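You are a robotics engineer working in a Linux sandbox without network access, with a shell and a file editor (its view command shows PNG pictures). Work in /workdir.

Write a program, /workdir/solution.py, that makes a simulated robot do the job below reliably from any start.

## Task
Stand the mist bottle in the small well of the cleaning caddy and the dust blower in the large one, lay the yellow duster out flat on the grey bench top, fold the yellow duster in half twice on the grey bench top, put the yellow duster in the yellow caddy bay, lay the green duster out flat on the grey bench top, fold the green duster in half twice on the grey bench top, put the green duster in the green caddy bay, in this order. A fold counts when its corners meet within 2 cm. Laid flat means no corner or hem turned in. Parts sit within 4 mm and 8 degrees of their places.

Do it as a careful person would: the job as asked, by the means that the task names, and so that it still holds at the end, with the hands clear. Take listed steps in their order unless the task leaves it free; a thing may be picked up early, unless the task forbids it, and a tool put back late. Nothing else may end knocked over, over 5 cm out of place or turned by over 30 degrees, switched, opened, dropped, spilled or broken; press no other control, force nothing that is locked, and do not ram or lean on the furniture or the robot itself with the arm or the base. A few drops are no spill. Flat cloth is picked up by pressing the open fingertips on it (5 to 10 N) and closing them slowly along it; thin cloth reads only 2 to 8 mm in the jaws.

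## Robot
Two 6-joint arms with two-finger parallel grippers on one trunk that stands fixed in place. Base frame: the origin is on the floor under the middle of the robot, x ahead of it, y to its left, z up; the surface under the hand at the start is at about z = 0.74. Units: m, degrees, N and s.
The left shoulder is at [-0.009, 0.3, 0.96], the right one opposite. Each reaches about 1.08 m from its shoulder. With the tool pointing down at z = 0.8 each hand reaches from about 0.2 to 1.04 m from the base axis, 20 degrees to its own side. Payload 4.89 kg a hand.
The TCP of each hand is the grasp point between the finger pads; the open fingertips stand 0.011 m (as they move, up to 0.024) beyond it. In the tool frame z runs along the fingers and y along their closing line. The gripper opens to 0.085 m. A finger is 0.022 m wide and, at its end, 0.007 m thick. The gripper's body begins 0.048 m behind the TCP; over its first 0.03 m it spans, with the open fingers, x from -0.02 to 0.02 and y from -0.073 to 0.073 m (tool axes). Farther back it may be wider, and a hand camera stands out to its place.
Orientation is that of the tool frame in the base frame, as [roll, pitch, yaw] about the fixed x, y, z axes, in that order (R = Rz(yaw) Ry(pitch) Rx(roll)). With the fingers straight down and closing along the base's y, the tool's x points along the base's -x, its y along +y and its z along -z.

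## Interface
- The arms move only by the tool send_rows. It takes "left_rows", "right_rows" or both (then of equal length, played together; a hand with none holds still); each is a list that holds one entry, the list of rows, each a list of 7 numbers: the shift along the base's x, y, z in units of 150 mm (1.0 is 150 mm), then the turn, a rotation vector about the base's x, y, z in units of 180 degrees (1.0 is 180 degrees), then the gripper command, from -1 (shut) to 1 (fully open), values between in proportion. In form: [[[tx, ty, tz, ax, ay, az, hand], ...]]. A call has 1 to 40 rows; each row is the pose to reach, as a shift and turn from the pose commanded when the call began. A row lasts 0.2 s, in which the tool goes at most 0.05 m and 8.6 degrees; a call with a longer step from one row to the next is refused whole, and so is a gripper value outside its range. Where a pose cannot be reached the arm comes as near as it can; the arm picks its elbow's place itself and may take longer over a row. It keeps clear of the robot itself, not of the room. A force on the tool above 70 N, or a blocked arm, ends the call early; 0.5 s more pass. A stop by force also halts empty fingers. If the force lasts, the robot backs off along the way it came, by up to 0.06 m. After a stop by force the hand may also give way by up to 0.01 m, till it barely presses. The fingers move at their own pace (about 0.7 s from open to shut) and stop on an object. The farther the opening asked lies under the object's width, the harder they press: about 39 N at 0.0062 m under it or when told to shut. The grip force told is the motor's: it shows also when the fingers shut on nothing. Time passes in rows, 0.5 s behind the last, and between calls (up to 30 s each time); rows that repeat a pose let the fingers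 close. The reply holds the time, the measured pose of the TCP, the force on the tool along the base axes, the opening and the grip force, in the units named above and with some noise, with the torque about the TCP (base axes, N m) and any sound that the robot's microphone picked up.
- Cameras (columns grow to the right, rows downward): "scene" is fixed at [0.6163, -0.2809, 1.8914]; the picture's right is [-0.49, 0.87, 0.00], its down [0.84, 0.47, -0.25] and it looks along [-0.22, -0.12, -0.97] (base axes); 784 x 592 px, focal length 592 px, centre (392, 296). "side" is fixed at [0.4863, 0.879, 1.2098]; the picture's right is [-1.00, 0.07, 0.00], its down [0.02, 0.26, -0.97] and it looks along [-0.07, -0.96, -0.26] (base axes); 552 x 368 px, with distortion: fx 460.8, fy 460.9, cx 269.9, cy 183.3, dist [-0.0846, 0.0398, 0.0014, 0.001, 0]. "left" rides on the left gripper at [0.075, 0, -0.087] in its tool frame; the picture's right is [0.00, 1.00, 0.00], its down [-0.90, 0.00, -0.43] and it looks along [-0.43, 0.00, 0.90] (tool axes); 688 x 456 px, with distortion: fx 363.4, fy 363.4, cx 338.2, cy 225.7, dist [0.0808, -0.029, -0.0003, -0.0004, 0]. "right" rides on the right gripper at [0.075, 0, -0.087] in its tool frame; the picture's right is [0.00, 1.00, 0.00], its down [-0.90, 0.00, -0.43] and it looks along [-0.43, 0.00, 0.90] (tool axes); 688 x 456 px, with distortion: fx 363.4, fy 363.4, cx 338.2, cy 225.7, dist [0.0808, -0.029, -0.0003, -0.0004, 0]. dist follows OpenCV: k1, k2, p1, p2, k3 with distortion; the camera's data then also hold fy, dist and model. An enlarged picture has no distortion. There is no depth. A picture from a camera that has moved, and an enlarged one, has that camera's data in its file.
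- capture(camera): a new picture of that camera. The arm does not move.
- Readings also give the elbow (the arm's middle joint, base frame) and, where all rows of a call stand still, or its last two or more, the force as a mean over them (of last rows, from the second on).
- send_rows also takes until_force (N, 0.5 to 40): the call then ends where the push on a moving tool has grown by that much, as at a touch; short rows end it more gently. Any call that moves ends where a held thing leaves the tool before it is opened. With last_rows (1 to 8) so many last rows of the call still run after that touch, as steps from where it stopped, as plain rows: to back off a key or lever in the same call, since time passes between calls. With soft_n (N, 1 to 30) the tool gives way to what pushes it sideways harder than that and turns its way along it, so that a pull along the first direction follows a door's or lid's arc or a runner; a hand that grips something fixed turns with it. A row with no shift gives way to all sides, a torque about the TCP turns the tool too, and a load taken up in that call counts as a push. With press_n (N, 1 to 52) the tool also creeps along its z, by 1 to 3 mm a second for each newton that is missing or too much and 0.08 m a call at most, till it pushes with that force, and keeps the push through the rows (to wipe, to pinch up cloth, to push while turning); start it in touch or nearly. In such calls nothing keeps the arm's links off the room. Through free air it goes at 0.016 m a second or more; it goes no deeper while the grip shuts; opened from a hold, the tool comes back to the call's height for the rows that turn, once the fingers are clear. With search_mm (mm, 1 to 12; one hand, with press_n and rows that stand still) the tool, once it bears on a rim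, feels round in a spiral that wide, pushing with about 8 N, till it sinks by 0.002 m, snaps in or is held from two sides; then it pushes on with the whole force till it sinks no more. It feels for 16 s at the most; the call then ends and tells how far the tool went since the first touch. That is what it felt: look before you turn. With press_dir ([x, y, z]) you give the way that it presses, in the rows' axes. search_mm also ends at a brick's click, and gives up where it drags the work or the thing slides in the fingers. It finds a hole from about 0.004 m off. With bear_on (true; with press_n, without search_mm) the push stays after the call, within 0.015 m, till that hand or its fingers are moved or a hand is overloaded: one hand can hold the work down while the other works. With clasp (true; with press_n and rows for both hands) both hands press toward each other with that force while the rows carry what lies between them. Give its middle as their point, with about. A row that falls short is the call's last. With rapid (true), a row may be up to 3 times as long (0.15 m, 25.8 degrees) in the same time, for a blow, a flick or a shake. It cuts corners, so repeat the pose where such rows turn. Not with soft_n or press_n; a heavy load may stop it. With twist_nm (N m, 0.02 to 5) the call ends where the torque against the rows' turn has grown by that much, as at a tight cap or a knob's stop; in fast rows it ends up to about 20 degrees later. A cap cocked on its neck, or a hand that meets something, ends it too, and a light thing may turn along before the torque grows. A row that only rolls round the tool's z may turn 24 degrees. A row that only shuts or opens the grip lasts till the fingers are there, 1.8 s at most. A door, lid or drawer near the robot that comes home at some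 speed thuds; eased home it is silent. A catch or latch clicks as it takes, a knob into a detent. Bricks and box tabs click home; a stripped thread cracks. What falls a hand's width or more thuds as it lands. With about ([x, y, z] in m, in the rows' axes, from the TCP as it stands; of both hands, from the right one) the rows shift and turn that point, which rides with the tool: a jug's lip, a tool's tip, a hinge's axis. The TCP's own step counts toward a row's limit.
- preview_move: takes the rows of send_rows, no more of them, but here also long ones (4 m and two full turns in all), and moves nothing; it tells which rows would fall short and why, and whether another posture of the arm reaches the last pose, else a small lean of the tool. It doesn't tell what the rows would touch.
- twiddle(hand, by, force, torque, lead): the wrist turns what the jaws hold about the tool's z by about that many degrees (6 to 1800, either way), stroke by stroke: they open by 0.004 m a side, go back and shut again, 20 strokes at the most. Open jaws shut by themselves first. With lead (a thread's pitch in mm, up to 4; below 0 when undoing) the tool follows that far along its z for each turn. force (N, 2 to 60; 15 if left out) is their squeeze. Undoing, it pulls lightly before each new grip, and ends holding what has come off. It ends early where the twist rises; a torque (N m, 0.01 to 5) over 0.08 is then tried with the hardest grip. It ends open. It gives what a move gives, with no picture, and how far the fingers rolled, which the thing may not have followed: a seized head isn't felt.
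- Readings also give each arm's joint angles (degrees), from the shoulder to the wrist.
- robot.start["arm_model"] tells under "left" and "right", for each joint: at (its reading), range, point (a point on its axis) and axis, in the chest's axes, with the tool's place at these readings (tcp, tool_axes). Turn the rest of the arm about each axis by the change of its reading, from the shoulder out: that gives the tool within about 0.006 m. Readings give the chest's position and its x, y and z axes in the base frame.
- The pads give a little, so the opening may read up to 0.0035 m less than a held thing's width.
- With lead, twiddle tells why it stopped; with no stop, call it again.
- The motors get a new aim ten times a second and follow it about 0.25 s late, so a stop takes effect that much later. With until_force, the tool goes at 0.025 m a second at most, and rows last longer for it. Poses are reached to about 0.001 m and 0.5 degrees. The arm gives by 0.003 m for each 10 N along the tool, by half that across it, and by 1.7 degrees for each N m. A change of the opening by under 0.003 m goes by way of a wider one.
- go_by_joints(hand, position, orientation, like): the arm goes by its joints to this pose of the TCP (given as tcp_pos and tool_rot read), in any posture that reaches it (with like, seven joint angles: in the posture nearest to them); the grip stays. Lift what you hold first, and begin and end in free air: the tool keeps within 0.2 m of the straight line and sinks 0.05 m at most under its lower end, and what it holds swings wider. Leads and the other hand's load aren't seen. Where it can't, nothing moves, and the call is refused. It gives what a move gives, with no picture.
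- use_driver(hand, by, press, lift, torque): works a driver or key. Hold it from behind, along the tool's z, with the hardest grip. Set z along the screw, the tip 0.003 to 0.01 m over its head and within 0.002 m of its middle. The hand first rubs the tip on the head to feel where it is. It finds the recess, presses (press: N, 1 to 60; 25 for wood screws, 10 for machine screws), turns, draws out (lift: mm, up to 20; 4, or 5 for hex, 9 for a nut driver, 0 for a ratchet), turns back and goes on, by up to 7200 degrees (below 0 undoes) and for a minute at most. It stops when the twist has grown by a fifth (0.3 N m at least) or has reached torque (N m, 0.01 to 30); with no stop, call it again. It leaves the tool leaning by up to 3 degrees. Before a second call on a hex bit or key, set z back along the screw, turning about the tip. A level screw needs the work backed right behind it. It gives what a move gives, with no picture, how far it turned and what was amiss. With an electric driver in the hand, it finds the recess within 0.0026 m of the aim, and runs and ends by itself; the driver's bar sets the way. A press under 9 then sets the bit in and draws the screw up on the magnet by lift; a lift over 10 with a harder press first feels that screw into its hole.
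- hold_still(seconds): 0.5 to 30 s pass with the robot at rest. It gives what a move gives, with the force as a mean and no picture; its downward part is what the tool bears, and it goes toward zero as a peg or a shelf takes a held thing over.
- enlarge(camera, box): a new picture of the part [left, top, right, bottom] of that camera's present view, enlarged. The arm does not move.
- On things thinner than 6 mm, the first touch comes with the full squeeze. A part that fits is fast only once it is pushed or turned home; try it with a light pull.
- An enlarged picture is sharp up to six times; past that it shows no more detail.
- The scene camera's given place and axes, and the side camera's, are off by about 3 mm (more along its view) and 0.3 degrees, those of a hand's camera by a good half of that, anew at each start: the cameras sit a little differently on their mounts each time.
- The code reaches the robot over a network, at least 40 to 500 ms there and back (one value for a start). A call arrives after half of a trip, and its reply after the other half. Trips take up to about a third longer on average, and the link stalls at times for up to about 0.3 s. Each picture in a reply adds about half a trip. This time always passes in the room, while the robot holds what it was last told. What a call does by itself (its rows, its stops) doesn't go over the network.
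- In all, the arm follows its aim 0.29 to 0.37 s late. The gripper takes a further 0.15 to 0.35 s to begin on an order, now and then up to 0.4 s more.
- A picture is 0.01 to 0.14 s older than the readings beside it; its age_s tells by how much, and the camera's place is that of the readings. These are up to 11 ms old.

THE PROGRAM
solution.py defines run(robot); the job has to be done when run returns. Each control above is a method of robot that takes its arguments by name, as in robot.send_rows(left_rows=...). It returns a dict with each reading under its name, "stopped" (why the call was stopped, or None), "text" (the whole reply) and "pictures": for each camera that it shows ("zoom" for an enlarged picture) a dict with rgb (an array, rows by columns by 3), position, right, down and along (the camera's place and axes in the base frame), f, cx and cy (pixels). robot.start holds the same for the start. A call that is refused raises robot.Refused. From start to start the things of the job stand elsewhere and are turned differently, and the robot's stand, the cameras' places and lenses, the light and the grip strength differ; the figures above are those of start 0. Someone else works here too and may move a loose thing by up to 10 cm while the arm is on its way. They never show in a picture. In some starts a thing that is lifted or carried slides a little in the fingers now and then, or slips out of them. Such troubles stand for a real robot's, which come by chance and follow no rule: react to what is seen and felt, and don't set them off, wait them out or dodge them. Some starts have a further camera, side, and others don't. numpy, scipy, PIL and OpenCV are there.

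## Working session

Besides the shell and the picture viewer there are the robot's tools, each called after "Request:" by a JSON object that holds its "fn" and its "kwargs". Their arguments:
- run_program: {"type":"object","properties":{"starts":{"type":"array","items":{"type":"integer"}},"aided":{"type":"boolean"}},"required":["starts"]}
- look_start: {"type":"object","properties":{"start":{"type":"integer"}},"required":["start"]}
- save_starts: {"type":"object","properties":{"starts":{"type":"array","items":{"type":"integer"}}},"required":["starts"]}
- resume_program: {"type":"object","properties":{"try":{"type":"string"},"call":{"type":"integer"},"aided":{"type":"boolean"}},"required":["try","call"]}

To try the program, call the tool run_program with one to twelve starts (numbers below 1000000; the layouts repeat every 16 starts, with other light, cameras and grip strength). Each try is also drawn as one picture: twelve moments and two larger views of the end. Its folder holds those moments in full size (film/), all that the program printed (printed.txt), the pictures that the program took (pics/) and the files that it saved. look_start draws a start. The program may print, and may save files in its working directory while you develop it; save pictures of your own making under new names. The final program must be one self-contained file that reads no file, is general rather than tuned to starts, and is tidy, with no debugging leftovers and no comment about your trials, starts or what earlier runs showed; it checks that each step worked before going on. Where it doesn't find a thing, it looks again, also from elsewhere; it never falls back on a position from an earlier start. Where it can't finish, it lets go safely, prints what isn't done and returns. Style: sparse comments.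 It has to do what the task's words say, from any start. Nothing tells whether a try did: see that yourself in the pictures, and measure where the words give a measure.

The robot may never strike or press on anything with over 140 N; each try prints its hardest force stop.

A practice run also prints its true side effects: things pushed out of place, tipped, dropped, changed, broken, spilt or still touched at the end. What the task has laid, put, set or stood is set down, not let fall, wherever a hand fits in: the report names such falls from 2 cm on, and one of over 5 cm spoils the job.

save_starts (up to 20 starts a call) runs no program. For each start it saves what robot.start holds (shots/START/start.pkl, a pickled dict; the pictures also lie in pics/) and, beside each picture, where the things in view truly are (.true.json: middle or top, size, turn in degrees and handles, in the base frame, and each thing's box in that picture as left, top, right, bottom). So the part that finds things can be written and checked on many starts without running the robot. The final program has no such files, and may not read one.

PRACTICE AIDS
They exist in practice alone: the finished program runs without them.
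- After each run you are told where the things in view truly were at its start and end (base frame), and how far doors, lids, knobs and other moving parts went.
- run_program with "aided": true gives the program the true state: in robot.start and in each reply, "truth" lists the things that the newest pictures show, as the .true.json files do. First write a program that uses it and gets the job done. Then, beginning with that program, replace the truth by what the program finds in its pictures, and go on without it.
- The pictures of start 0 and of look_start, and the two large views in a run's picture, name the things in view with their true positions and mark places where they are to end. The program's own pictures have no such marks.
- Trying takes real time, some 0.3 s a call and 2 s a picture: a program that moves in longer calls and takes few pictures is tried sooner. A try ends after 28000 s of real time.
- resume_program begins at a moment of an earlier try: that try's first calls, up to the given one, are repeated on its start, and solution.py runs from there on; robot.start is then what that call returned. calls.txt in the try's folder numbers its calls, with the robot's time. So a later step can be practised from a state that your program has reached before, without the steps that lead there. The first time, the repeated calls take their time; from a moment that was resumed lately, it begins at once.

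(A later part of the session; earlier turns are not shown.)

```bash
cd /workdir; sed -n 296,486p dev/cloth.py
```

```text
            points = cuboid(wall, FLOOR)
            cells = grid.cell(points + (points - eye) * points[:, 2:] / (eye[2] - TOP - points[:, 2:]))
            cv2.fillConvexPoly(mask, cv2.convexHull(cells.round().astype(np.int32)), 1)
        return cv2.dilate(mask, disc(2)) > 0

    def watch_caddy(self):
        """Find the caddy anew from right above it."""
        self.travel({'right': [(at(self.caddy.p + vec(-0.04, -0.03, 0), 1.135), down(), 1.0)], 'left': self.rest('left')}, hold=2)
        self.check_caddy([self.a.see('right').balanced()])

    def look(self, colour):
        return self.survey(colour, (self.near - 0.03, self.mid - 0.29), (self.wall + 0.02, self.mid + 0.29))

    def mark(self, v, text, plan=None):  #D
        marks = [('l', v.xy[k], v.xy[k] - v.inward[k] * 0.004, (0, 255, 0)) for k in range(0, v.n, 3) if v.thick[k] < 0.007]  #D
        marks += [('t', v.xy[i], f'{q:.1f}') for i, q in v.corners.items() if q > 0.1]  #D
        marks += [('l', s.middle - s.inner * 0.02, s.middle + s.inner * 0.02, (255, 0, 255) if h == 'left' else (0, 255, 255)) for h, s in (plan or {}).items()]  #D
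        save(self.name + '.png', draw(v.relief, marks + [('T', v.relief.grid.high - vec(0.035, 0.02), text)]))  #D

    def fetch(self, colour, opening, force):
        """Find a duster, take it by an outlying part, away from the other one, and trail it on the strip."""
        self.take_stock()
        place = self.heaps[colour]
        if place is None:
            raise Mishap('the duster is out of sight')
        v = self.survey(colour, place[:2] - 0.17, place[:2] + 0.17, 0.09)
        grid = v.relief.grid
        other = coloured(v.relief.rgb, 'green' if colour == 'yellow' else 'yellow').astype(np.uint8)
        apart = (ndimage.distance_transform_edt(cv2.morphologyEx(other, cv2.MORPH_OPEN, disc(4)) == 0) * grid.res
                 if other.sum() > 500 else np.ones(grid.shape))
        spots = []
        for i, depth in itertools.product(range(0, v.n, 8), (0.03, 0.05)):
            u = v.inward[i]
            p = v.xy[i] + u * depth
            off = 1 - v.relief.covers(p + np.outer(np.linspace(-0.6, 0.6, 9), u * opening)).mean()
            crowded = max(0, 0.08 - v.relief.seen(apart, v.relief.behind(p[None]))[0])
            spots.append(Spot(p, u, 3 * off + 25 * crowded - 8 * norm(p - v.middle) + 0.2 * self.chance.random(), 0))
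        spots.sort(key=lambda spot: spot.cost)
        for _, plan in itertools.chain.from_iterable(self.plans([spots[i:i + 30]], opening, TOP + 0.012) for i in range(0, len(spots), 30)):
            (hand, stance), = plan.items()
            z = TOP + max(0.012, v.relief.at(stance.middle[None])[0] - 0.02)
            if self.route(self.above(plan, opening, z))[0] > 0:
                self.mark(v, 'fetch', plan)  #D
                self.pinch(plan, opening, z, force)
                self.carry({hand: self.held(hand, at(stance.middle, TOP + 0.47), stance.R)}, speed=0.15, hold=2)
                log('lifted', state(self.a, hand))  #D
                self.astray = False
                return self.trail(hand, opening, -SIDE[hand], 0.47)
        raise Mishap('no hold within reach')

    def trail(self, hand, opening, s, height=0.32):
        """Hang what one hand holds and draw it out along the strip, toward the left or (s < 0) the right."""
        a = self.a
        R, here = a.rot(hand), self.tips(hand)
        x = self.near + 0.16
        top = vec(x, self.mid - 0.27 * s, TOP + max(0.37, height - 0.04))
        half = SIDE[hand] * (stretch(hand, a.pos(hand), R)[1] - stretch(hand, a.pos(hand), down())[1]) / 2
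        apex = here + (top - here) * vec(1, 1, 0) * min(0.4, 0.1 / norm((top - here)[:2]))
        log('trail', hand, s)  #D
        self.carry(*[{hand: self.held(hand, q, S)} for q, S in (
            (at(here, max(here[2], TOP + 0.07)), R), (at(apex, TOP + height), down(half)), (top, down()),
            (vec(x, self.mid + 0.07 * s, TOP + 0.05), down()), (vec(x, self.mid + 0.18 * s, FELT + 0.004), down()))])
        if abs(a.rot(hand)[2, 1]) < 0.04:
            self.unpinch({hand: vec(0, -s, 0)}, opening)
        else:
            a.move({hand: [(None, None, jaw(opening))]})

    def abreast(self, plan, centre, d, spin, rest=0):
        """Poses that hold the pinches d apart across the bench, once turned by spin less rest."""
        return {h: self.held(h, centre + way(90 - rest) * SIDE[h] * d / 2, turn(UP, spin - rest) @ s.R) for h, s in plan.items()}

    def lifting(self, plan, opening):
        """The turn, the distance between the pinches and the steps that hang the cloth between both hands."""
        left, right = (at(plan[h].middle + plan[h].inner * opening / 2, FELT) for h in SIDE)
        spin, d, centre = wrap(90 - heading(left - right)), norm(left - right), (left + right) / 2
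        top = vec(self.near + 0.1, self.mid, TOP + 0.33)
        steps = [self.abreast(plan, centre + UP * 0.04, d, spin, spin)]
        steps += [self.abreast(plan, centre + (top - centre) * vec(f, f, min(1, 1.5 * f)), d, spin, spin * (1 - f))
                  for f in (0.25, 0.5, 0.75, 1)]
        return spin, top, steps

    def choose(self, v, opening, widest):
        """The best two-handed hold that the arms can take and lift: (plan, whether it is laid away from the robot)."""
        best = None
        options = [(promise + 0.12 * self.chance.random(), i, j) for promise, i, j in v.pairs(widest)]
        for promise, i, j in sorted(options, reverse=True)[:6]:
            if best and promise < best[0]:
                break
            out, tried = cross(unit(v.xy[j] - v.xy[i]), UP), 0
            for cost, plan in self.plans([v.spots(i, opening), v.spots(j, opening)], opening):
                spin = wrap(90 - heading(plan['left'].middle - plan['right'].middle))
                if abs(spin) > 115 or not all(-150 < 20 + SIDE[h] * (wrap(s.yaw) + spin) < 160 for h, s in plan.items()):
                    continue
                away = (turn(UP, spin) @ out)[0] > 0
                worth = promise - 0.15 * cost - abs(spin) / 1500
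                tried += 1
                if tried > 12:
                    break
                if best and worth < best[0]:
                    continue
                steps = self.lifting(plan, opening)[2]
                if (self.clearance({h: [s[h] for s in steps] for h in SIDE}, steps[0]) > 0
                        and self.route(self.above(plan, opening))[0] > 0):
                    best = worth, plan, away
            log('option', promise, v.xy[i][:2], v.xy[j][:2], tried, best and best[0])  #D
        return best and best[1:]

    def spread(self, plan, away, opening, flip):
        """Hang what both hands hold, draw it taut, swing it out and lay it down with the held side leading."""
        a = self.a
        spin, top, steps = self.lifting(plan, opening)
        self.carry(*steps, speed=0.2)
        if (a.force('right') - a.force('left'))[1] < 4:
            a.move({h: [pose] for h, pose in self.abreast(plan, top, 0.38, spin).items()}, speed=0.025, until_force=2.5)
        d, pull = norm(self.tips('left') - self.tips('right')), (a.force('right') - a.force('left'))[1] / 2
        log('taut', d, 'pull', pull, 'spin', spin, 'away', away, a.width('left'), a.width('right'))  #D
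        self.check(SIDE)
        d -= 0.003 + max(pull, 0) * 0.001
        inner = {h: turn(UP, spin) @ s.inner for h, s in plan.items()}
        foot = 0.022 + opening * max(abs(u[0]) for u in inner.values())
        if away != flip:
            ahead, start, back, end = 1, self.near + 0.23, self.near - 0.01, self.wall - 0.025 - foot
        else:
            ahead, start, back, end = -1, self.near + 0.05, self.wall - 0.06, self.near + 0.012 + foot
        while self.room.gap(np.vstack([body(h, p, R) for h, (p, R, _) in self.abreast(plan, vec(back, self.mid, TOP + 0.28), d, spin).items()])) < 0.01 and back > self.near:
            back -= 0.005
        steps = [self.abreast(plan, vec(x, self.mid, TOP + z), d, spin)
                 for x, z in ((start, 0.31), (back, 0.285), (end - 0.03 * ahead, 0.04), (end + 0.008 * ahead, 0.03), (end, 0.012))]
        level = {h: self.level(h, vec(end, self.mid + SIDE[h] * (d / 2 - 0.006), FELT + 0.003), s.yaw + spin, s.lean) for h, s in plan.items()}
        opened = {h: (p - inner[h] * (opening / 2 + 0.006), R, jaw(opening)) for h, (p, R, _) in level.items()}
        neat = (not flip and max(abs(R[2, 1]) for _, R, _ in level.values()) < 0.04
                and self.clearance({h: [level[h], opened[h]] for h in SIDE}, steps[-2]) > 0)
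        self.carry(steps[0], speed=0.15)
        self.carry(*steps[1:4], speed=0.55, rapid=True)
        self.carry(level if neat else steps[4], speed=0.08)
        log('laid', neat, state(a, 'left'), state(a, 'right'))  #D
        if neat:
            self.unpinch(inner, opening, 0.006)
        else:
            a.move({h: [(None, None, jaw(0.025))] for h in SIDE})
        return d

    def shake_out(self, v, widest, flip, opening, force):
        """Spread the cloth from two holds no wider apart than given, or else trail it from one; tell the width."""
        choice = self.choose(v, opening, widest)
        if choice:
            self.mark(v, 'spread', choice[0])  #D
            self.pinch(choice[0], opening, force=force)
            return self.spread(*choice, opening, flip)
        holds = v.holds()
        for i in sorted(holds, key=lambda i: -holds[i] - 3 * norm(v.xy[i] - v.middle) - 0.3 * self.chance.random()):
            for _, plan in itertools.islice(self.plans([v.spots(i, opening)], opening), 6):
                (hand, stance), = plan.items()
                if self.route(self.above(plan, opening))[0] > 0:
                    self.mark(v, 'trail', plan)  #D
                    self.pinch(plan, opening, force=force)
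                    self.trail(hand, opening, -np.sign(stance.R[:, 1] @ stance.inner))
                    return 0.0
        raise Mishap('no hold within reach')

    def stroke(self, v, places, slides, force):
        """Press shut fingertips on one or two places and slide them, or hold fast with no slide; tell whether the arms could."""
        a = self.a
        spots = [[Spot(p, way(heading(u) + x), 0.1 * (x != 0)) for x in (0, 45, -45, 90)] for p, u in zip(places, slides)]
        for _, plan in itertools.islice(self.plans(spots, 0.0), 20):
            above = self.above(plan, 0.0)
            slide = {h: slides[int(norm(s.middle - places[0]) > 1e-6)] for h, s in plan.items()}
            start = {h: (*above[h][-1][:2], SHUT) for h in SIDE}
            if self.clearance({h: [(start[h][0] + slide[h] - UP * 0.005,)] for h in plan}, start) > 0 and self.route(above)[0] > 0:
                self.mark(v, 'stroke', plan)  #D
                self.travel(above)
                moving = [h for h in plan if slide[h].any()]
                for h in set(plan) - set(moving):
                    self.press([h], 3 * force, press_dir=[0, 0, -1], bear_on=True)
                self.press(moving, force, press_dir=[0, 0, -1])
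                a.move({h: [(a.pos(h) + slide[h],)] for h in moving}, speed=0.025, press_n=force, press_dir=[0, 0, -1])
                log('drawn' if len(moving) == 2 else 'brush' if len(plan) == 2 else 'bare', slides, *[state(a, h) for h in plan])  #D
                a.move({h: [(a.pos(h) + UP * 0.025,)] for h in plan})
                return True
        log('cannot draw')  #D
        return False

    def draw_out(self, v, pair):
        """Slide two corners to where those of a flat duster would lie."""
        ends = np.array([v.tips[k] + unit(v.square.mean(0) - v.square[k]) * (0.016 if v.keen[k] > KEEN else 0.035) for k in pair])
        apart = unit(ends[1] - ends[0])
        slides = v.square[pair,] - v.tips[pair,]
        slides += np.outer((-0.5, 0.5), apart) * (v.slack(*pair) + 0.006) - np.outer(slides @ apart, apart)
        x = (v.tips[pair,] + slides)[:, 0]
        slides[:, 0] += max(0, self.near + 0.02 - x.min()) - max(0, x.max() - self.wall + 0.03)
        return self.stroke(v, ends, slides, 4)
```

```bash
cd /workdir; cat dev/lib.py
```

```text
import functools
import itertools
from collections import namedtuple

import numpy as np
import cv2
from scipy import ndimage
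from scipy.optimize import minimize
from scipy.spatial.transform import Rotation as Rot

TOP = 0.74
FELT = TOP + 0.0025
SIDE = {'left': 1.0, 'right': -1.0}
OTHER = {'left': 'right', 'right': 'left'}
UP = np.array([0.0, 0.0, 1.0])
XY = np.array([1.0, 1.0, 0.0])
SHUT = -1.0
SHOULDER = np.array([0.06, -0.42, 0.96])


def vec(*a):
    return np.array(a, float)


def at(p, z):
    return vec(p[0], p[1], z)


def norm(v):
    return float(np.linalg.norm(v))


def unit(v):
    return np.asarray(v, float) / max(norm(v), 1e-9)


def cross(a, b):
    return vec(a[1] * b[2] - a[2] * b[1], a[2] * b[0] - a[0] * b[2], a[0] * b[1] - a[1] * b[0])


def heading(d):
    return float(np.degrees(np.arctan2(d[1], d[0])))


def way(deg):
    return vec(np.cos(np.radians(deg)), np.sin(np.radians(deg)), 0)


def wrap(deg, period=360.0):
    return (deg + period / 2) % period - period / 2


def turn(axis, deg):
    return cv2.Rodrigues(unit(axis) * np.radians(deg))[0]


def degrees(R):
    return float(np.degrees(np.arccos(np.clip((np.trace(R) - 1) / 2, -1, 1))))


def ramp(x, zero, one):
    return np.clip((x - zero) / (one - zero), 0, 1)


def righting(axis):
    """The shortest turn that stands this axis upright."""
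    return turn(cross(axis, UP) + vec(1e-9, 0, 0), np.degrees(np.arccos(np.clip(axis[2], -1, 1))))


def down(yaw=0.0, lean=0.0, toward=None):
    """Tool pointing down, its fingertips leaning toward a heading (by default away from its camera)."""
    R = turn(UP, yaw) @ np.diag([-1.0, 1.0, -1.0])
    return turn(way((yaw if toward is None else toward) - 90), lean) @ R


def jaw(opening):
    return float(np.clip(opening / 0.0425 - 1, -1, 1))


def tip(opening):
    """How far the fingertips stand beyond the TCP."""
    return 0.024 - 0.057 * (1 - np.sqrt(1 - (opening / 0.114 - 0.105) ** 2))


def wrist(hand, p, R):
    """The wrist's three joints from the tool back, the distance from the shoulder, and the last joint's angle."""
    m = vec(1, -SIDE[hand], 1)
    z, x = R[:, 2] * m, R[:, 0] * m
    c = (p - 0.242 * R[:, 2]) * m - SHOULDER
    pan = np.arctan2(c[1], c[0]) - np.arcsin(min(1, 0.134 / np.hypot(c[0], c[1])))
    across = vec(-np.sin(pan), np.cos(pan), 0)
    w = unit(cross(z, across))
    joints = np.array([c, c - 0.1 * w, c - 0.1 * w - 0.134 * across])
    return (joints + SHOULDER) * m, norm(joints[2]), np.degrees(np.arctan2(cross(-w, x) @ z, -w @ x))


def stretch(hand, p, R):
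    return wrist(hand, p, R)[1:]


def placed(balls, p, R):
    return np.c_[p + balls[:, :3] @ R.T, balls[:, 3]]


def gripper(p, R, opening=0.0):
    """Balls (x, y, z, radius) that stand for a gripper with its camera."""
    w, end = opening / 2, tip(opening)
    finger = [(-0.005, w + 0.004, end - 0.006, 0.008), (0.005, w + 0.004, end - 0.006, 0.008), (0, w + 0.004, end - 0.018, 0.012),
              (0, w + 0.008, end - 0.038, 0.015), (0, 0.017 + 0.85 * w, -0.045, 0.018), (0, 0.049 + 0.2 * w, -0.073, 0.017)]
    rest = [(0, 0, -0.07, 0.028), (0.08, 0, -0.1, 0.028), (-0.043, 0, -0.093, 0.026)]
    rest += [(0, 0, z, 0.045) for z in (-0.105, -0.14, -0.18, -0.22, -0.26)]
    return placed(np.array(finger + [(x, -y, z, r) for x, y, z, r in finger] + rest), p, R)


def body(hand, p, R, opening=0.0):
    """Balls that stand for a gripper and its arm."""
    joints, span, _ = wrist(hand, p, R)
    shoulder = SHOULDER * vec(1, -SIDE[hand], 1)
    u = unit(joints[2] - shoulder)
    bend = np.sqrt(max(0.0, 0.409 ** 2 - (span / 2) ** 2))
    chain = [*joints, (joints[2] + shoulder) / 2 + bend * unit(UP - u[2] * u)]
    links = np.vstack([np.linspace(a, b, n, endpoint=False) for a, b, n in zip(chain, chain[1:], (2, 3, 7))])
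    aside = 1.45 * (joints[1] - joints[2])
    upper = np.linspace(chain[3] + aside, shoulder + aside, 4)[:3]
    links = np.vstack([links, joints[1] + 0.2 * (joints[1] - joints[0]), chain[3], chain[3] + aside / 2, upper])
    return np.vstack([gripper(p, R, opening), np.c_[links, np.full(len(links), 0.058)]])


def gap(a, b):
    return float((np.linalg.norm(a[:, None, :3] - b[None, :, :3], axis=2) - a[:, None, 3] - b[None, :, 3]).min())


def block(middle, size, yaw, top, rounding=0.0):
    return [middle[0], middle[1], size[0] / 2, size[1] / 2, *way(yaw)[:2], top, rounding]


def frame(middle, size, yaw, top, thick):
    """The four walls of an open box."""
    return [block(at(middle, 0) + way(yaw + 90 * k) * (size[k % 2] - thick) / 2, (thick, size[1 - k % 2]), yaw + 90 * k, top)
            for k in range(4)]


def outside(a, b):
    """The signed distance from a corner, given those from its two faces."""
    return np.hypot(np.maximum(a, 0), np.maximum(b, 0)) + np.minimum(np.maximum(a, b), 0)


class Room(dict):
    """Named lists of upright blocks that the arms keep clear of."""

    def gaps(self, balls, without=()):
        x, y, long, wide, c, s, top, rounding = np.array([b for k, v in self.items() if k not in without for b in v]).T
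        dx, dy = balls[:, :1] - x, balls[:, 1:2] - y
        level = outside(np.abs(dx * c + dy * s) - long, np.abs(dy * c - dx * s) - wide) - rounding
        return outside(level, balls[:, 2:3] - top).min(1) - balls[:, 3]

    def gap(self, balls):
        return float(self.gaps(balls).min())


def outward(hand, p):
    return heading(p[:2] - vec(0.06, 0.42 * SIDE[hand]))


def reaching(hand, p, R, limit=0.8):
    """R, leaned away from the shoulder as far as it takes to reach p."""
    axis = way(outward(hand, p) - 90)
    for lean in range(0, 62, 2):
        S = turn(axis, lean) @ R
        if stretch(hand, p, S)[0] < limit:
            break
    return S


def touching(p, R, opening, z=FELT):
    """The TCP's place when the fingertips stand on height z round p."""
    return at(p, z + 0.011 * abs(R[2, 0])) - R[:, 2] * tip(opening)


class Picture:
    def __init__(self, data):
        self.data = data
        self.rgb = data['rgb']
        self.pos = np.array(data['position'], float)
        self.axes = np.array([data['right'], data['down'], data['along']], float)
        self.f = vec(data['f'], data.get('fy', data['f']))
        self.centre = vec(data['cx'], data['cy'])
        self.dist = np.array(data.get('dist', np.zeros(5)), float)
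        self.K = np.array([[self.f[0], 0, self.centre[0]], [0, self.f[1], self.centre[1]], [0, 0, 1]])

    def project(self, points):
        q = (np.asarray(points) - self.pos) @ self.axes.T
        n = np.clip(q[..., :2] / np.maximum(q[..., 2:], 1e-3), -1.4, 1.4)
        if self.dist.any():
            k1, k2, p1, p2, _ = self.dist
            x, y = n[..., 0], n[..., 1]
            r2 = x * x + y * y
            k = 1 + k1 * r2 + k2 * r2 * r2
            n = np.stack([x * k + 2 * p1 * x * y + p2 * (r2 + 2 * x * x),
                          y * k + p1 * (r2 + 2 * y * y) + 2 * p2 * x * y], -1)
        return n * self.f + self.centre

    def ray(self, uv):
        uv = np.asarray(uv, float)
        n = cv2.undistortPoints(uv.reshape(-1, 1, 2), self.K, self.dist).reshape(-1, 2)
        return (np.c_[n, np.ones(len(n))] @ self.axes).reshape(uv.shape[:-1] + (3,))

    def onto(self, uv, z):
        d = self.ray(uv)
        return self.pos + d * ((z - self.pos[2]) / d[..., 2])[..., None]

    def warp(self, rays, size):
        """The picture seen along rays @ (column, row, 1); black where it does not reach."""
        H = np.linalg.inv(self.axes @ rays)
        maps = cv2.initUndistortRectifyMap(self.K, self.dist, H, np.eye(3), size, cv2.CV_32FC1)
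        x, y, z = (a * np.arange(size[0]) + b * np.arange(size[1])[:, None] + c for a, b, c in self.axes @ rays)
        return cv2.remap(self.rgb, *maps, cv2.INTER_LINEAR) * (np.maximum(np.abs(x), np.abs(y)) < 1.3 * z)[..., None]

    def flat(self, grid, z):
        """The picture laid on a level raster at height z."""
        return self.warp(np.c_[(0, -grid.res, 0), (-grid.res, 0, 0), at(grid.high, z) - self.pos], grid.shape[::-1])

    def balanced(self):
        """The picture with its light greys made neutral and of one brightness."""
        pixels = self.rgb[::4, ::4].reshape(-1, 3).astype(np.float32)
        grey = pixels[np.ptp(pixels, axis=1) < 0.27 * pixels.max(1)]
        light = grey[grey.sum(1) >= np.percentile(grey.sum(1), 70)] if len(grey) else pixels + 1
        return Picture({**self.data, 'rgb': np.clip(self.rgb * (170 / np.median(light, 0)), 0, 255).astype(np.uint8)})

    def toward(self, point, half, n):
        """An n by n picture, from the same place, of what lies within half of the point."""
        along = unit(point - self.pos)
        right = unit(cross(self.axes[1], along))
        view = Picture(dict(rgb=None, position=self.pos, right=right, down=cross(along, right), along=along,
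                            f=n / 2 * norm(point - self.pos) / half, cx=n / 2, cy=n / 2))
        view.rgb = self.warp(view.axes.T @ np.array([[1, 0, -n / 2], [0, 1, -n / 2], [0, 0, view.f[0]]]), (n, n))
        return view


class Grid:
    """A level raster seen from above: rows run toward -x, columns toward -y."""

    def __init__(self, low, high, res):
        self.res, self.high = res, vec(high[0], high[1])
        self.shape = tuple(np.ceil((self.high - np.asarray(low)[:2]) / res).astype(int))

    def points(self, z):
        r, c = np.indices(self.shape, np.float32)
        return np.stack([self.high[0] - r * self.res, self.high[1] - c * self.res, np.full_like(r, z)], -1)

    def cell(self, p):
        """Column and row."""
        return ((self.high - np.asarray(p)[..., :2]) / self.res)[..., ::-1]

    def place(self, cell):
        return self.high - np.asarray(cell, float)[..., ::-1] * self.res


def blur(image, sigma):
    return cv2.GaussianBlur(image, (0, 0), sigma)


def disc(radius):
    return cv2.getStructuringElement(cv2.MORPH_ELLIPSE, (2 * int(radius) + 1,) * 2)


def largest(mask):
    n, labels, stats, _ = cv2.connectedComponentsWithStats(mask.astype(np.uint8))
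    return labels == 1 + np.argmax(stats[1:, 4]) if n > 1 else mask.astype(bool)


HUES = {'yellow': (15, 34, 120), 'green': (46, 82, 70), 'blue': (99, 116, 85), 'red': (170, 10, 110)}


def coloured(rgb, colour):
    low, high, least = HUES[colour]
    h, s, v = cv2.split(cv2.cvtColor(rgb, cv2.COLOR_RGB2HSV))
    return ((h.astype(int) - low) % 180 <= (high - low) % 180) & (s > least) & (v > 20)


def shade(rgb):
    return np.log(cv2.cvtColor(rgb, cv2.COLOR_RGB2GRAY).astype(np.float32) + 4)


def grain(rgb):
    """The fine texture along the rows, at an even contrast."""
    g = blur(shade(rgb), 0.7)
    g -= cv2.GaussianBlur(g, (21, 1), 2.5)
    return g / (np.sqrt(blur(g * g, 2.5)) + 0.002)


class Relief:
    """A duster's outline and heights over the bench, from two pictures taken side by side."""

    def __init__(self, a, b, grid, colour, tallest, hidden):
        self.grid = grid
        first, second = a.flat(grid, TOP), b.flat(grid, TOP)
        tinted = coloured(first, colour) & ~hidden
        self.patches = cv2.morphologyEx(tinted.astype(np.uint8), cv2.MORPH_OPEN, disc(0.004 / grid.res)) > 0
        seen = tinted & (cv2.dilate(largest(self.patches).astype(np.uint8), disc(0.004 / grid.res)) > 0)
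        A, B = grain(first), grain(second)
        base, above = a.pos[1] - b.pos[1], a.pos[2] - TOP
        shifts = np.arange(-3, abs(base) * tallest / (above - tallest) / grid.res + 1).astype(int)
        power = blur(A * A, 4), blur(B * B, 4)
        score = []
        for s in shifts * int(np.sign(base)):
            score.append(blur(A * np.roll(B, s, 1), 4) / np.sqrt(power[0] * np.roll(power[1], s, 1) + 1e-6))
        score = np.array(score)
        k = np.clip(score.argmax(0), 1, len(shifts) - 2)
        lo, mid, hi = (np.take_along_axis(score, (k + i)[None], 0)[0] for i in (-1, 0, 1))
        shift = (shifts[k] + np.clip((lo - hi) / np.minimum(2 * (lo + hi - 2 * mid), -1e-6), -1, 1)) * grid.res
        height = cv2.medianBlur((above * shift / (abs(base) + shift)).astype(np.float32), 5)
        sure = (cv2.erode(seen.astype(np.uint8), np.ones((11, 1))) > 0) & (mid > 0.4)
        if sure.any():
            height = height[tuple(ndimage.distance_transform_edt(~sure, return_distances=False, return_indices=True))]
            height += 0.003 - np.clip(np.percentile(height[sure], 1), -0.005, 0.003)
        self.rgb, self.mask, self.height, self.sure = first, seen, height, sure
        grey = shade(first)
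        self.lines = (blur(grey, 4) - blur(grey, 1.5)) * cv2.erode(seen.astype(np.uint8), disc(6))
        self.eye = a.pos

    def seen(self, image, points):
        cell = self.grid.cell(points)
        return ndimage.map_coordinates(image, [cell[..., 1], cell[..., 0]], order=1, mode='nearest')

    def behind(self, points):
        """Where the cloth above these points of the bench shows in the raster."""
        shown = points
        for _ in range(3):
            height = self.seen(self.height, shown)[..., None]
            shown = points + (points - self.eye) * XY * height / (self.eye[2] - TOP - height)
        return shown

    def at(self, points):
        return self.seen(self.height, self.behind(points))

    def covers(self, points):
        return self.seen(self.mask.astype(np.float32), self.behind(points))


class Outline:
    """A relief's rim in steps of 2 mm, anticlockwise from above, with its bends and how thick it is."""
    STEP = 0.002

    def __init__(self, relief):
        self.relief = relief
        res = relief.grid.res
        rim = max(cv2.findContours(relief.mask.astype(np.uint8), cv2.RETR_EXTERNAL, cv2.CHAIN_APPROX_NONE)[0], key=len)
        rim = ndimage.gaussian_filter1d(rim[:, 0].astype(float), 1.5, axis=0, mode='wrap')
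        s = np.r_[0, np.cumsum(np.linalg.norm(np.roll(rim, -1, 0) - rim, axis=1))] * res
        t = np.arange(0, s[-1], self.STEP)
        self.cells = np.stack([np.interp(t, s, np.r_[rim[:, k], rim[0, k]]) for k in (0, 1)], 1)
        flat = np.c_[relief.grid.place(self.cells), np.full(len(t), TOP)]
        self.n = len(t)
        along = np.roll(flat, -4, 0) - np.roll(flat, 4, 0)
        self.inward = np.cross(UP, along / np.linalg.norm(along, axis=1, keepdims=True))
        depths = np.arange(0.003, 0.031, 0.002)
        self.profile = relief.seen(relief.height, flat[:, None] + self.inward[:, None] * depths[:, None])
        edge = ndimage.median_filter(self.profile[:, 0], 11, mode='wrap')
        self.xy = (flat + (relief.eye - flat) * (edge / (relief.eye[2] - TOP))[:, None]) * XY
        self.thick = ndimage.median_filter(self.profile[:, :6].max(1), 5, mode='wrap')
        self.bend = self.turning(self.xy, 8)
        self.keenness = np.min([self.turning(flat, k) for k in (3, 7, 12)], axis=0)

    @staticmethod
    def turning(xy, k):
        a, b = xy - np.roll(xy, k, 0), np.roll(xy, -k, 0) - xy
        return np.degrees(np.arctan2(np.cross(a, b)[:, 2], (a * b).sum(1)))

    def peaks(self, least=45):
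        return np.flatnonzero((self.bend > least) & (self.bend == ndimage.maximum_filter1d(self.bend, 15, mode='wrap')))

    def part(self, i, n, sense=1):
        return (i + sense * np.arange(n)) % self.n


class Arms:
    def __init__(self, robot):
        self.robot, self.now = robot, robot.start
        self.grip = {h: SHUT if self.now[h + '_finger_force'] > 5 else jaw(self.width(h)) for h in SIDE}
        shown = robot.start['pictures']
        self.mount = {h: (Picture(shown[h]), self.pos(h), self.rot(h)) for h in SIDE if h in shown}

    def pos(self, hand):
        return np.array(self.now[hand + '_tcp_pos'])

    def rot(self, hand):
        return Rot.from_euler('xyz', self.now[hand + '_tool_rot'], degrees=True).as_matrix()

    def width(self, hand):
        return self.now[hand + '_grip_width']

    def force(self, hand):
        return np.array(self.now.get(hand + '_mean force', self.now[hand + '_force']))

    def note(self, reply):
        if 'left_tcp_pos' in reply:
            self.now = reply
        return reply

    def play(self, poses, **options):
        """Send one row for each (place, orientation, grip) of each hand; tell why it stopped, if it did."""
        base = {h: (self.pos(h), self.rot(h)) for h in poses}
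        for i in range(0, len(next(iter(poses.values()))), 40):
            rows = {}
            for h, all_poses in poses.items():
                part, (p0, R0) = all_poses[i:i + 40], base[h]
                rows[h + '_rows'] = [[[*map(float, (p - p0) / 0.15),
                                       *map(float, Rot.from_matrix(R @ R0.T).as_rotvec() / np.pi), float(g)]
                                      for p, R, g in part]]
                base[h], self.grip[h] = part[-1][:2], part[-1][2]
            try:
                stopped = self.note(self.robot.send_rows(**rows, **options))['stopped']
            except self.robot.Refused as refusal:
                stopped = str(refusal)
                print('REFUSED', stopped)  #D
            if stopped:
                return stopped
        return None

    def pose(self, hand):
        return self.pos(hand), self.rot(hand), self.grip[hand]

    def rows(self, ways, speed=0.23, start=None):
        """Row by row through each hand's waypoints (place, orientation, grip); None or no entry keeps a value."""
        now = {h: start[h] if start else self.pose(h) for h in ways}
        poses = {h: [] for h in ways}
        for k in range(max(map(len, ways.values()))):
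            if not any(k < len(points) and points[k] for points in ways.values()):
                continue
            goal, spin, n = {}, {}, 1
            for h, points in ways.items():
                asked = (*points[k], None, None, None)[:3] if k < len(points) else (None,) * 3
                goal[h] = tuple(old if new is None else new for new, old in zip(asked, now[h]))
                spin[h] = Rot.from_matrix(goal[h][1] @ now[h][1].T).as_rotvec()
                n = max(n, norm(goal[h][0] - now[h][0]) / (0.2 * speed), np.degrees(norm(spin[h])) / 8)
            for h in ways:
                (p, R, g), (q, _, e) = now[h], goal[h]
                for f in np.linspace(0, 1, int(np.ceil(n)) + 1)[1:]:
                    poses[h].append((p + f * (q - p), cv2.Rodrigues(f * spin[h])[0] @ R, g + f * (e - g)))
            now = goal
        return poses

    def move(self, ways, speed=0.23, hold=0, **options):
        return self.play({h: rows + rows[-1:] * hold for h, rows in self.rows(ways, speed).items()}, **options)

    def see(self, camera):
        picture = Picture(self.note(self.robot.capture(camera=camera))['pictures'][camera])
        if camera in SIDE:
            self.mount[camera] = picture, self.pos(camera), self.rot(camera)
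        return picture

    def expect(self, hand, pose=None):
        """The hand's camera as it now stands, or would at a pose, without taking a picture."""
        if hand not in self.mount:
            self.see(hand)
        old, p, R = self.mount[hand]
        q, S = (pose or self.pose(hand))[:2]
        view = Picture(old.data)
        view.pos, view.axes = q + S @ R.T @ (old.pos - p), old.axes @ R @ S.T
        return view

    def zoom(self, hand, points):
        """An enlarged picture that holds these points."""
        view = self.expect(hand)
        size = vec(*view.rgb.shape[1::-1])
        uv = np.clip(view.project(points), 0, size)
        half = size * np.clip(max(np.ptp(uv, axis=0) / size), 1 / 6, 1) / 2
        middle = np.clip((uv.min(0) + uv.max(0)) / 2, half, size - half)
        box = [int(round(x)) for x in (*(middle - half), *(middle + half))]
        return Picture(self.note(self.robot.enlarge(camera=hand, box=box))['pictures']['zoom'])
```

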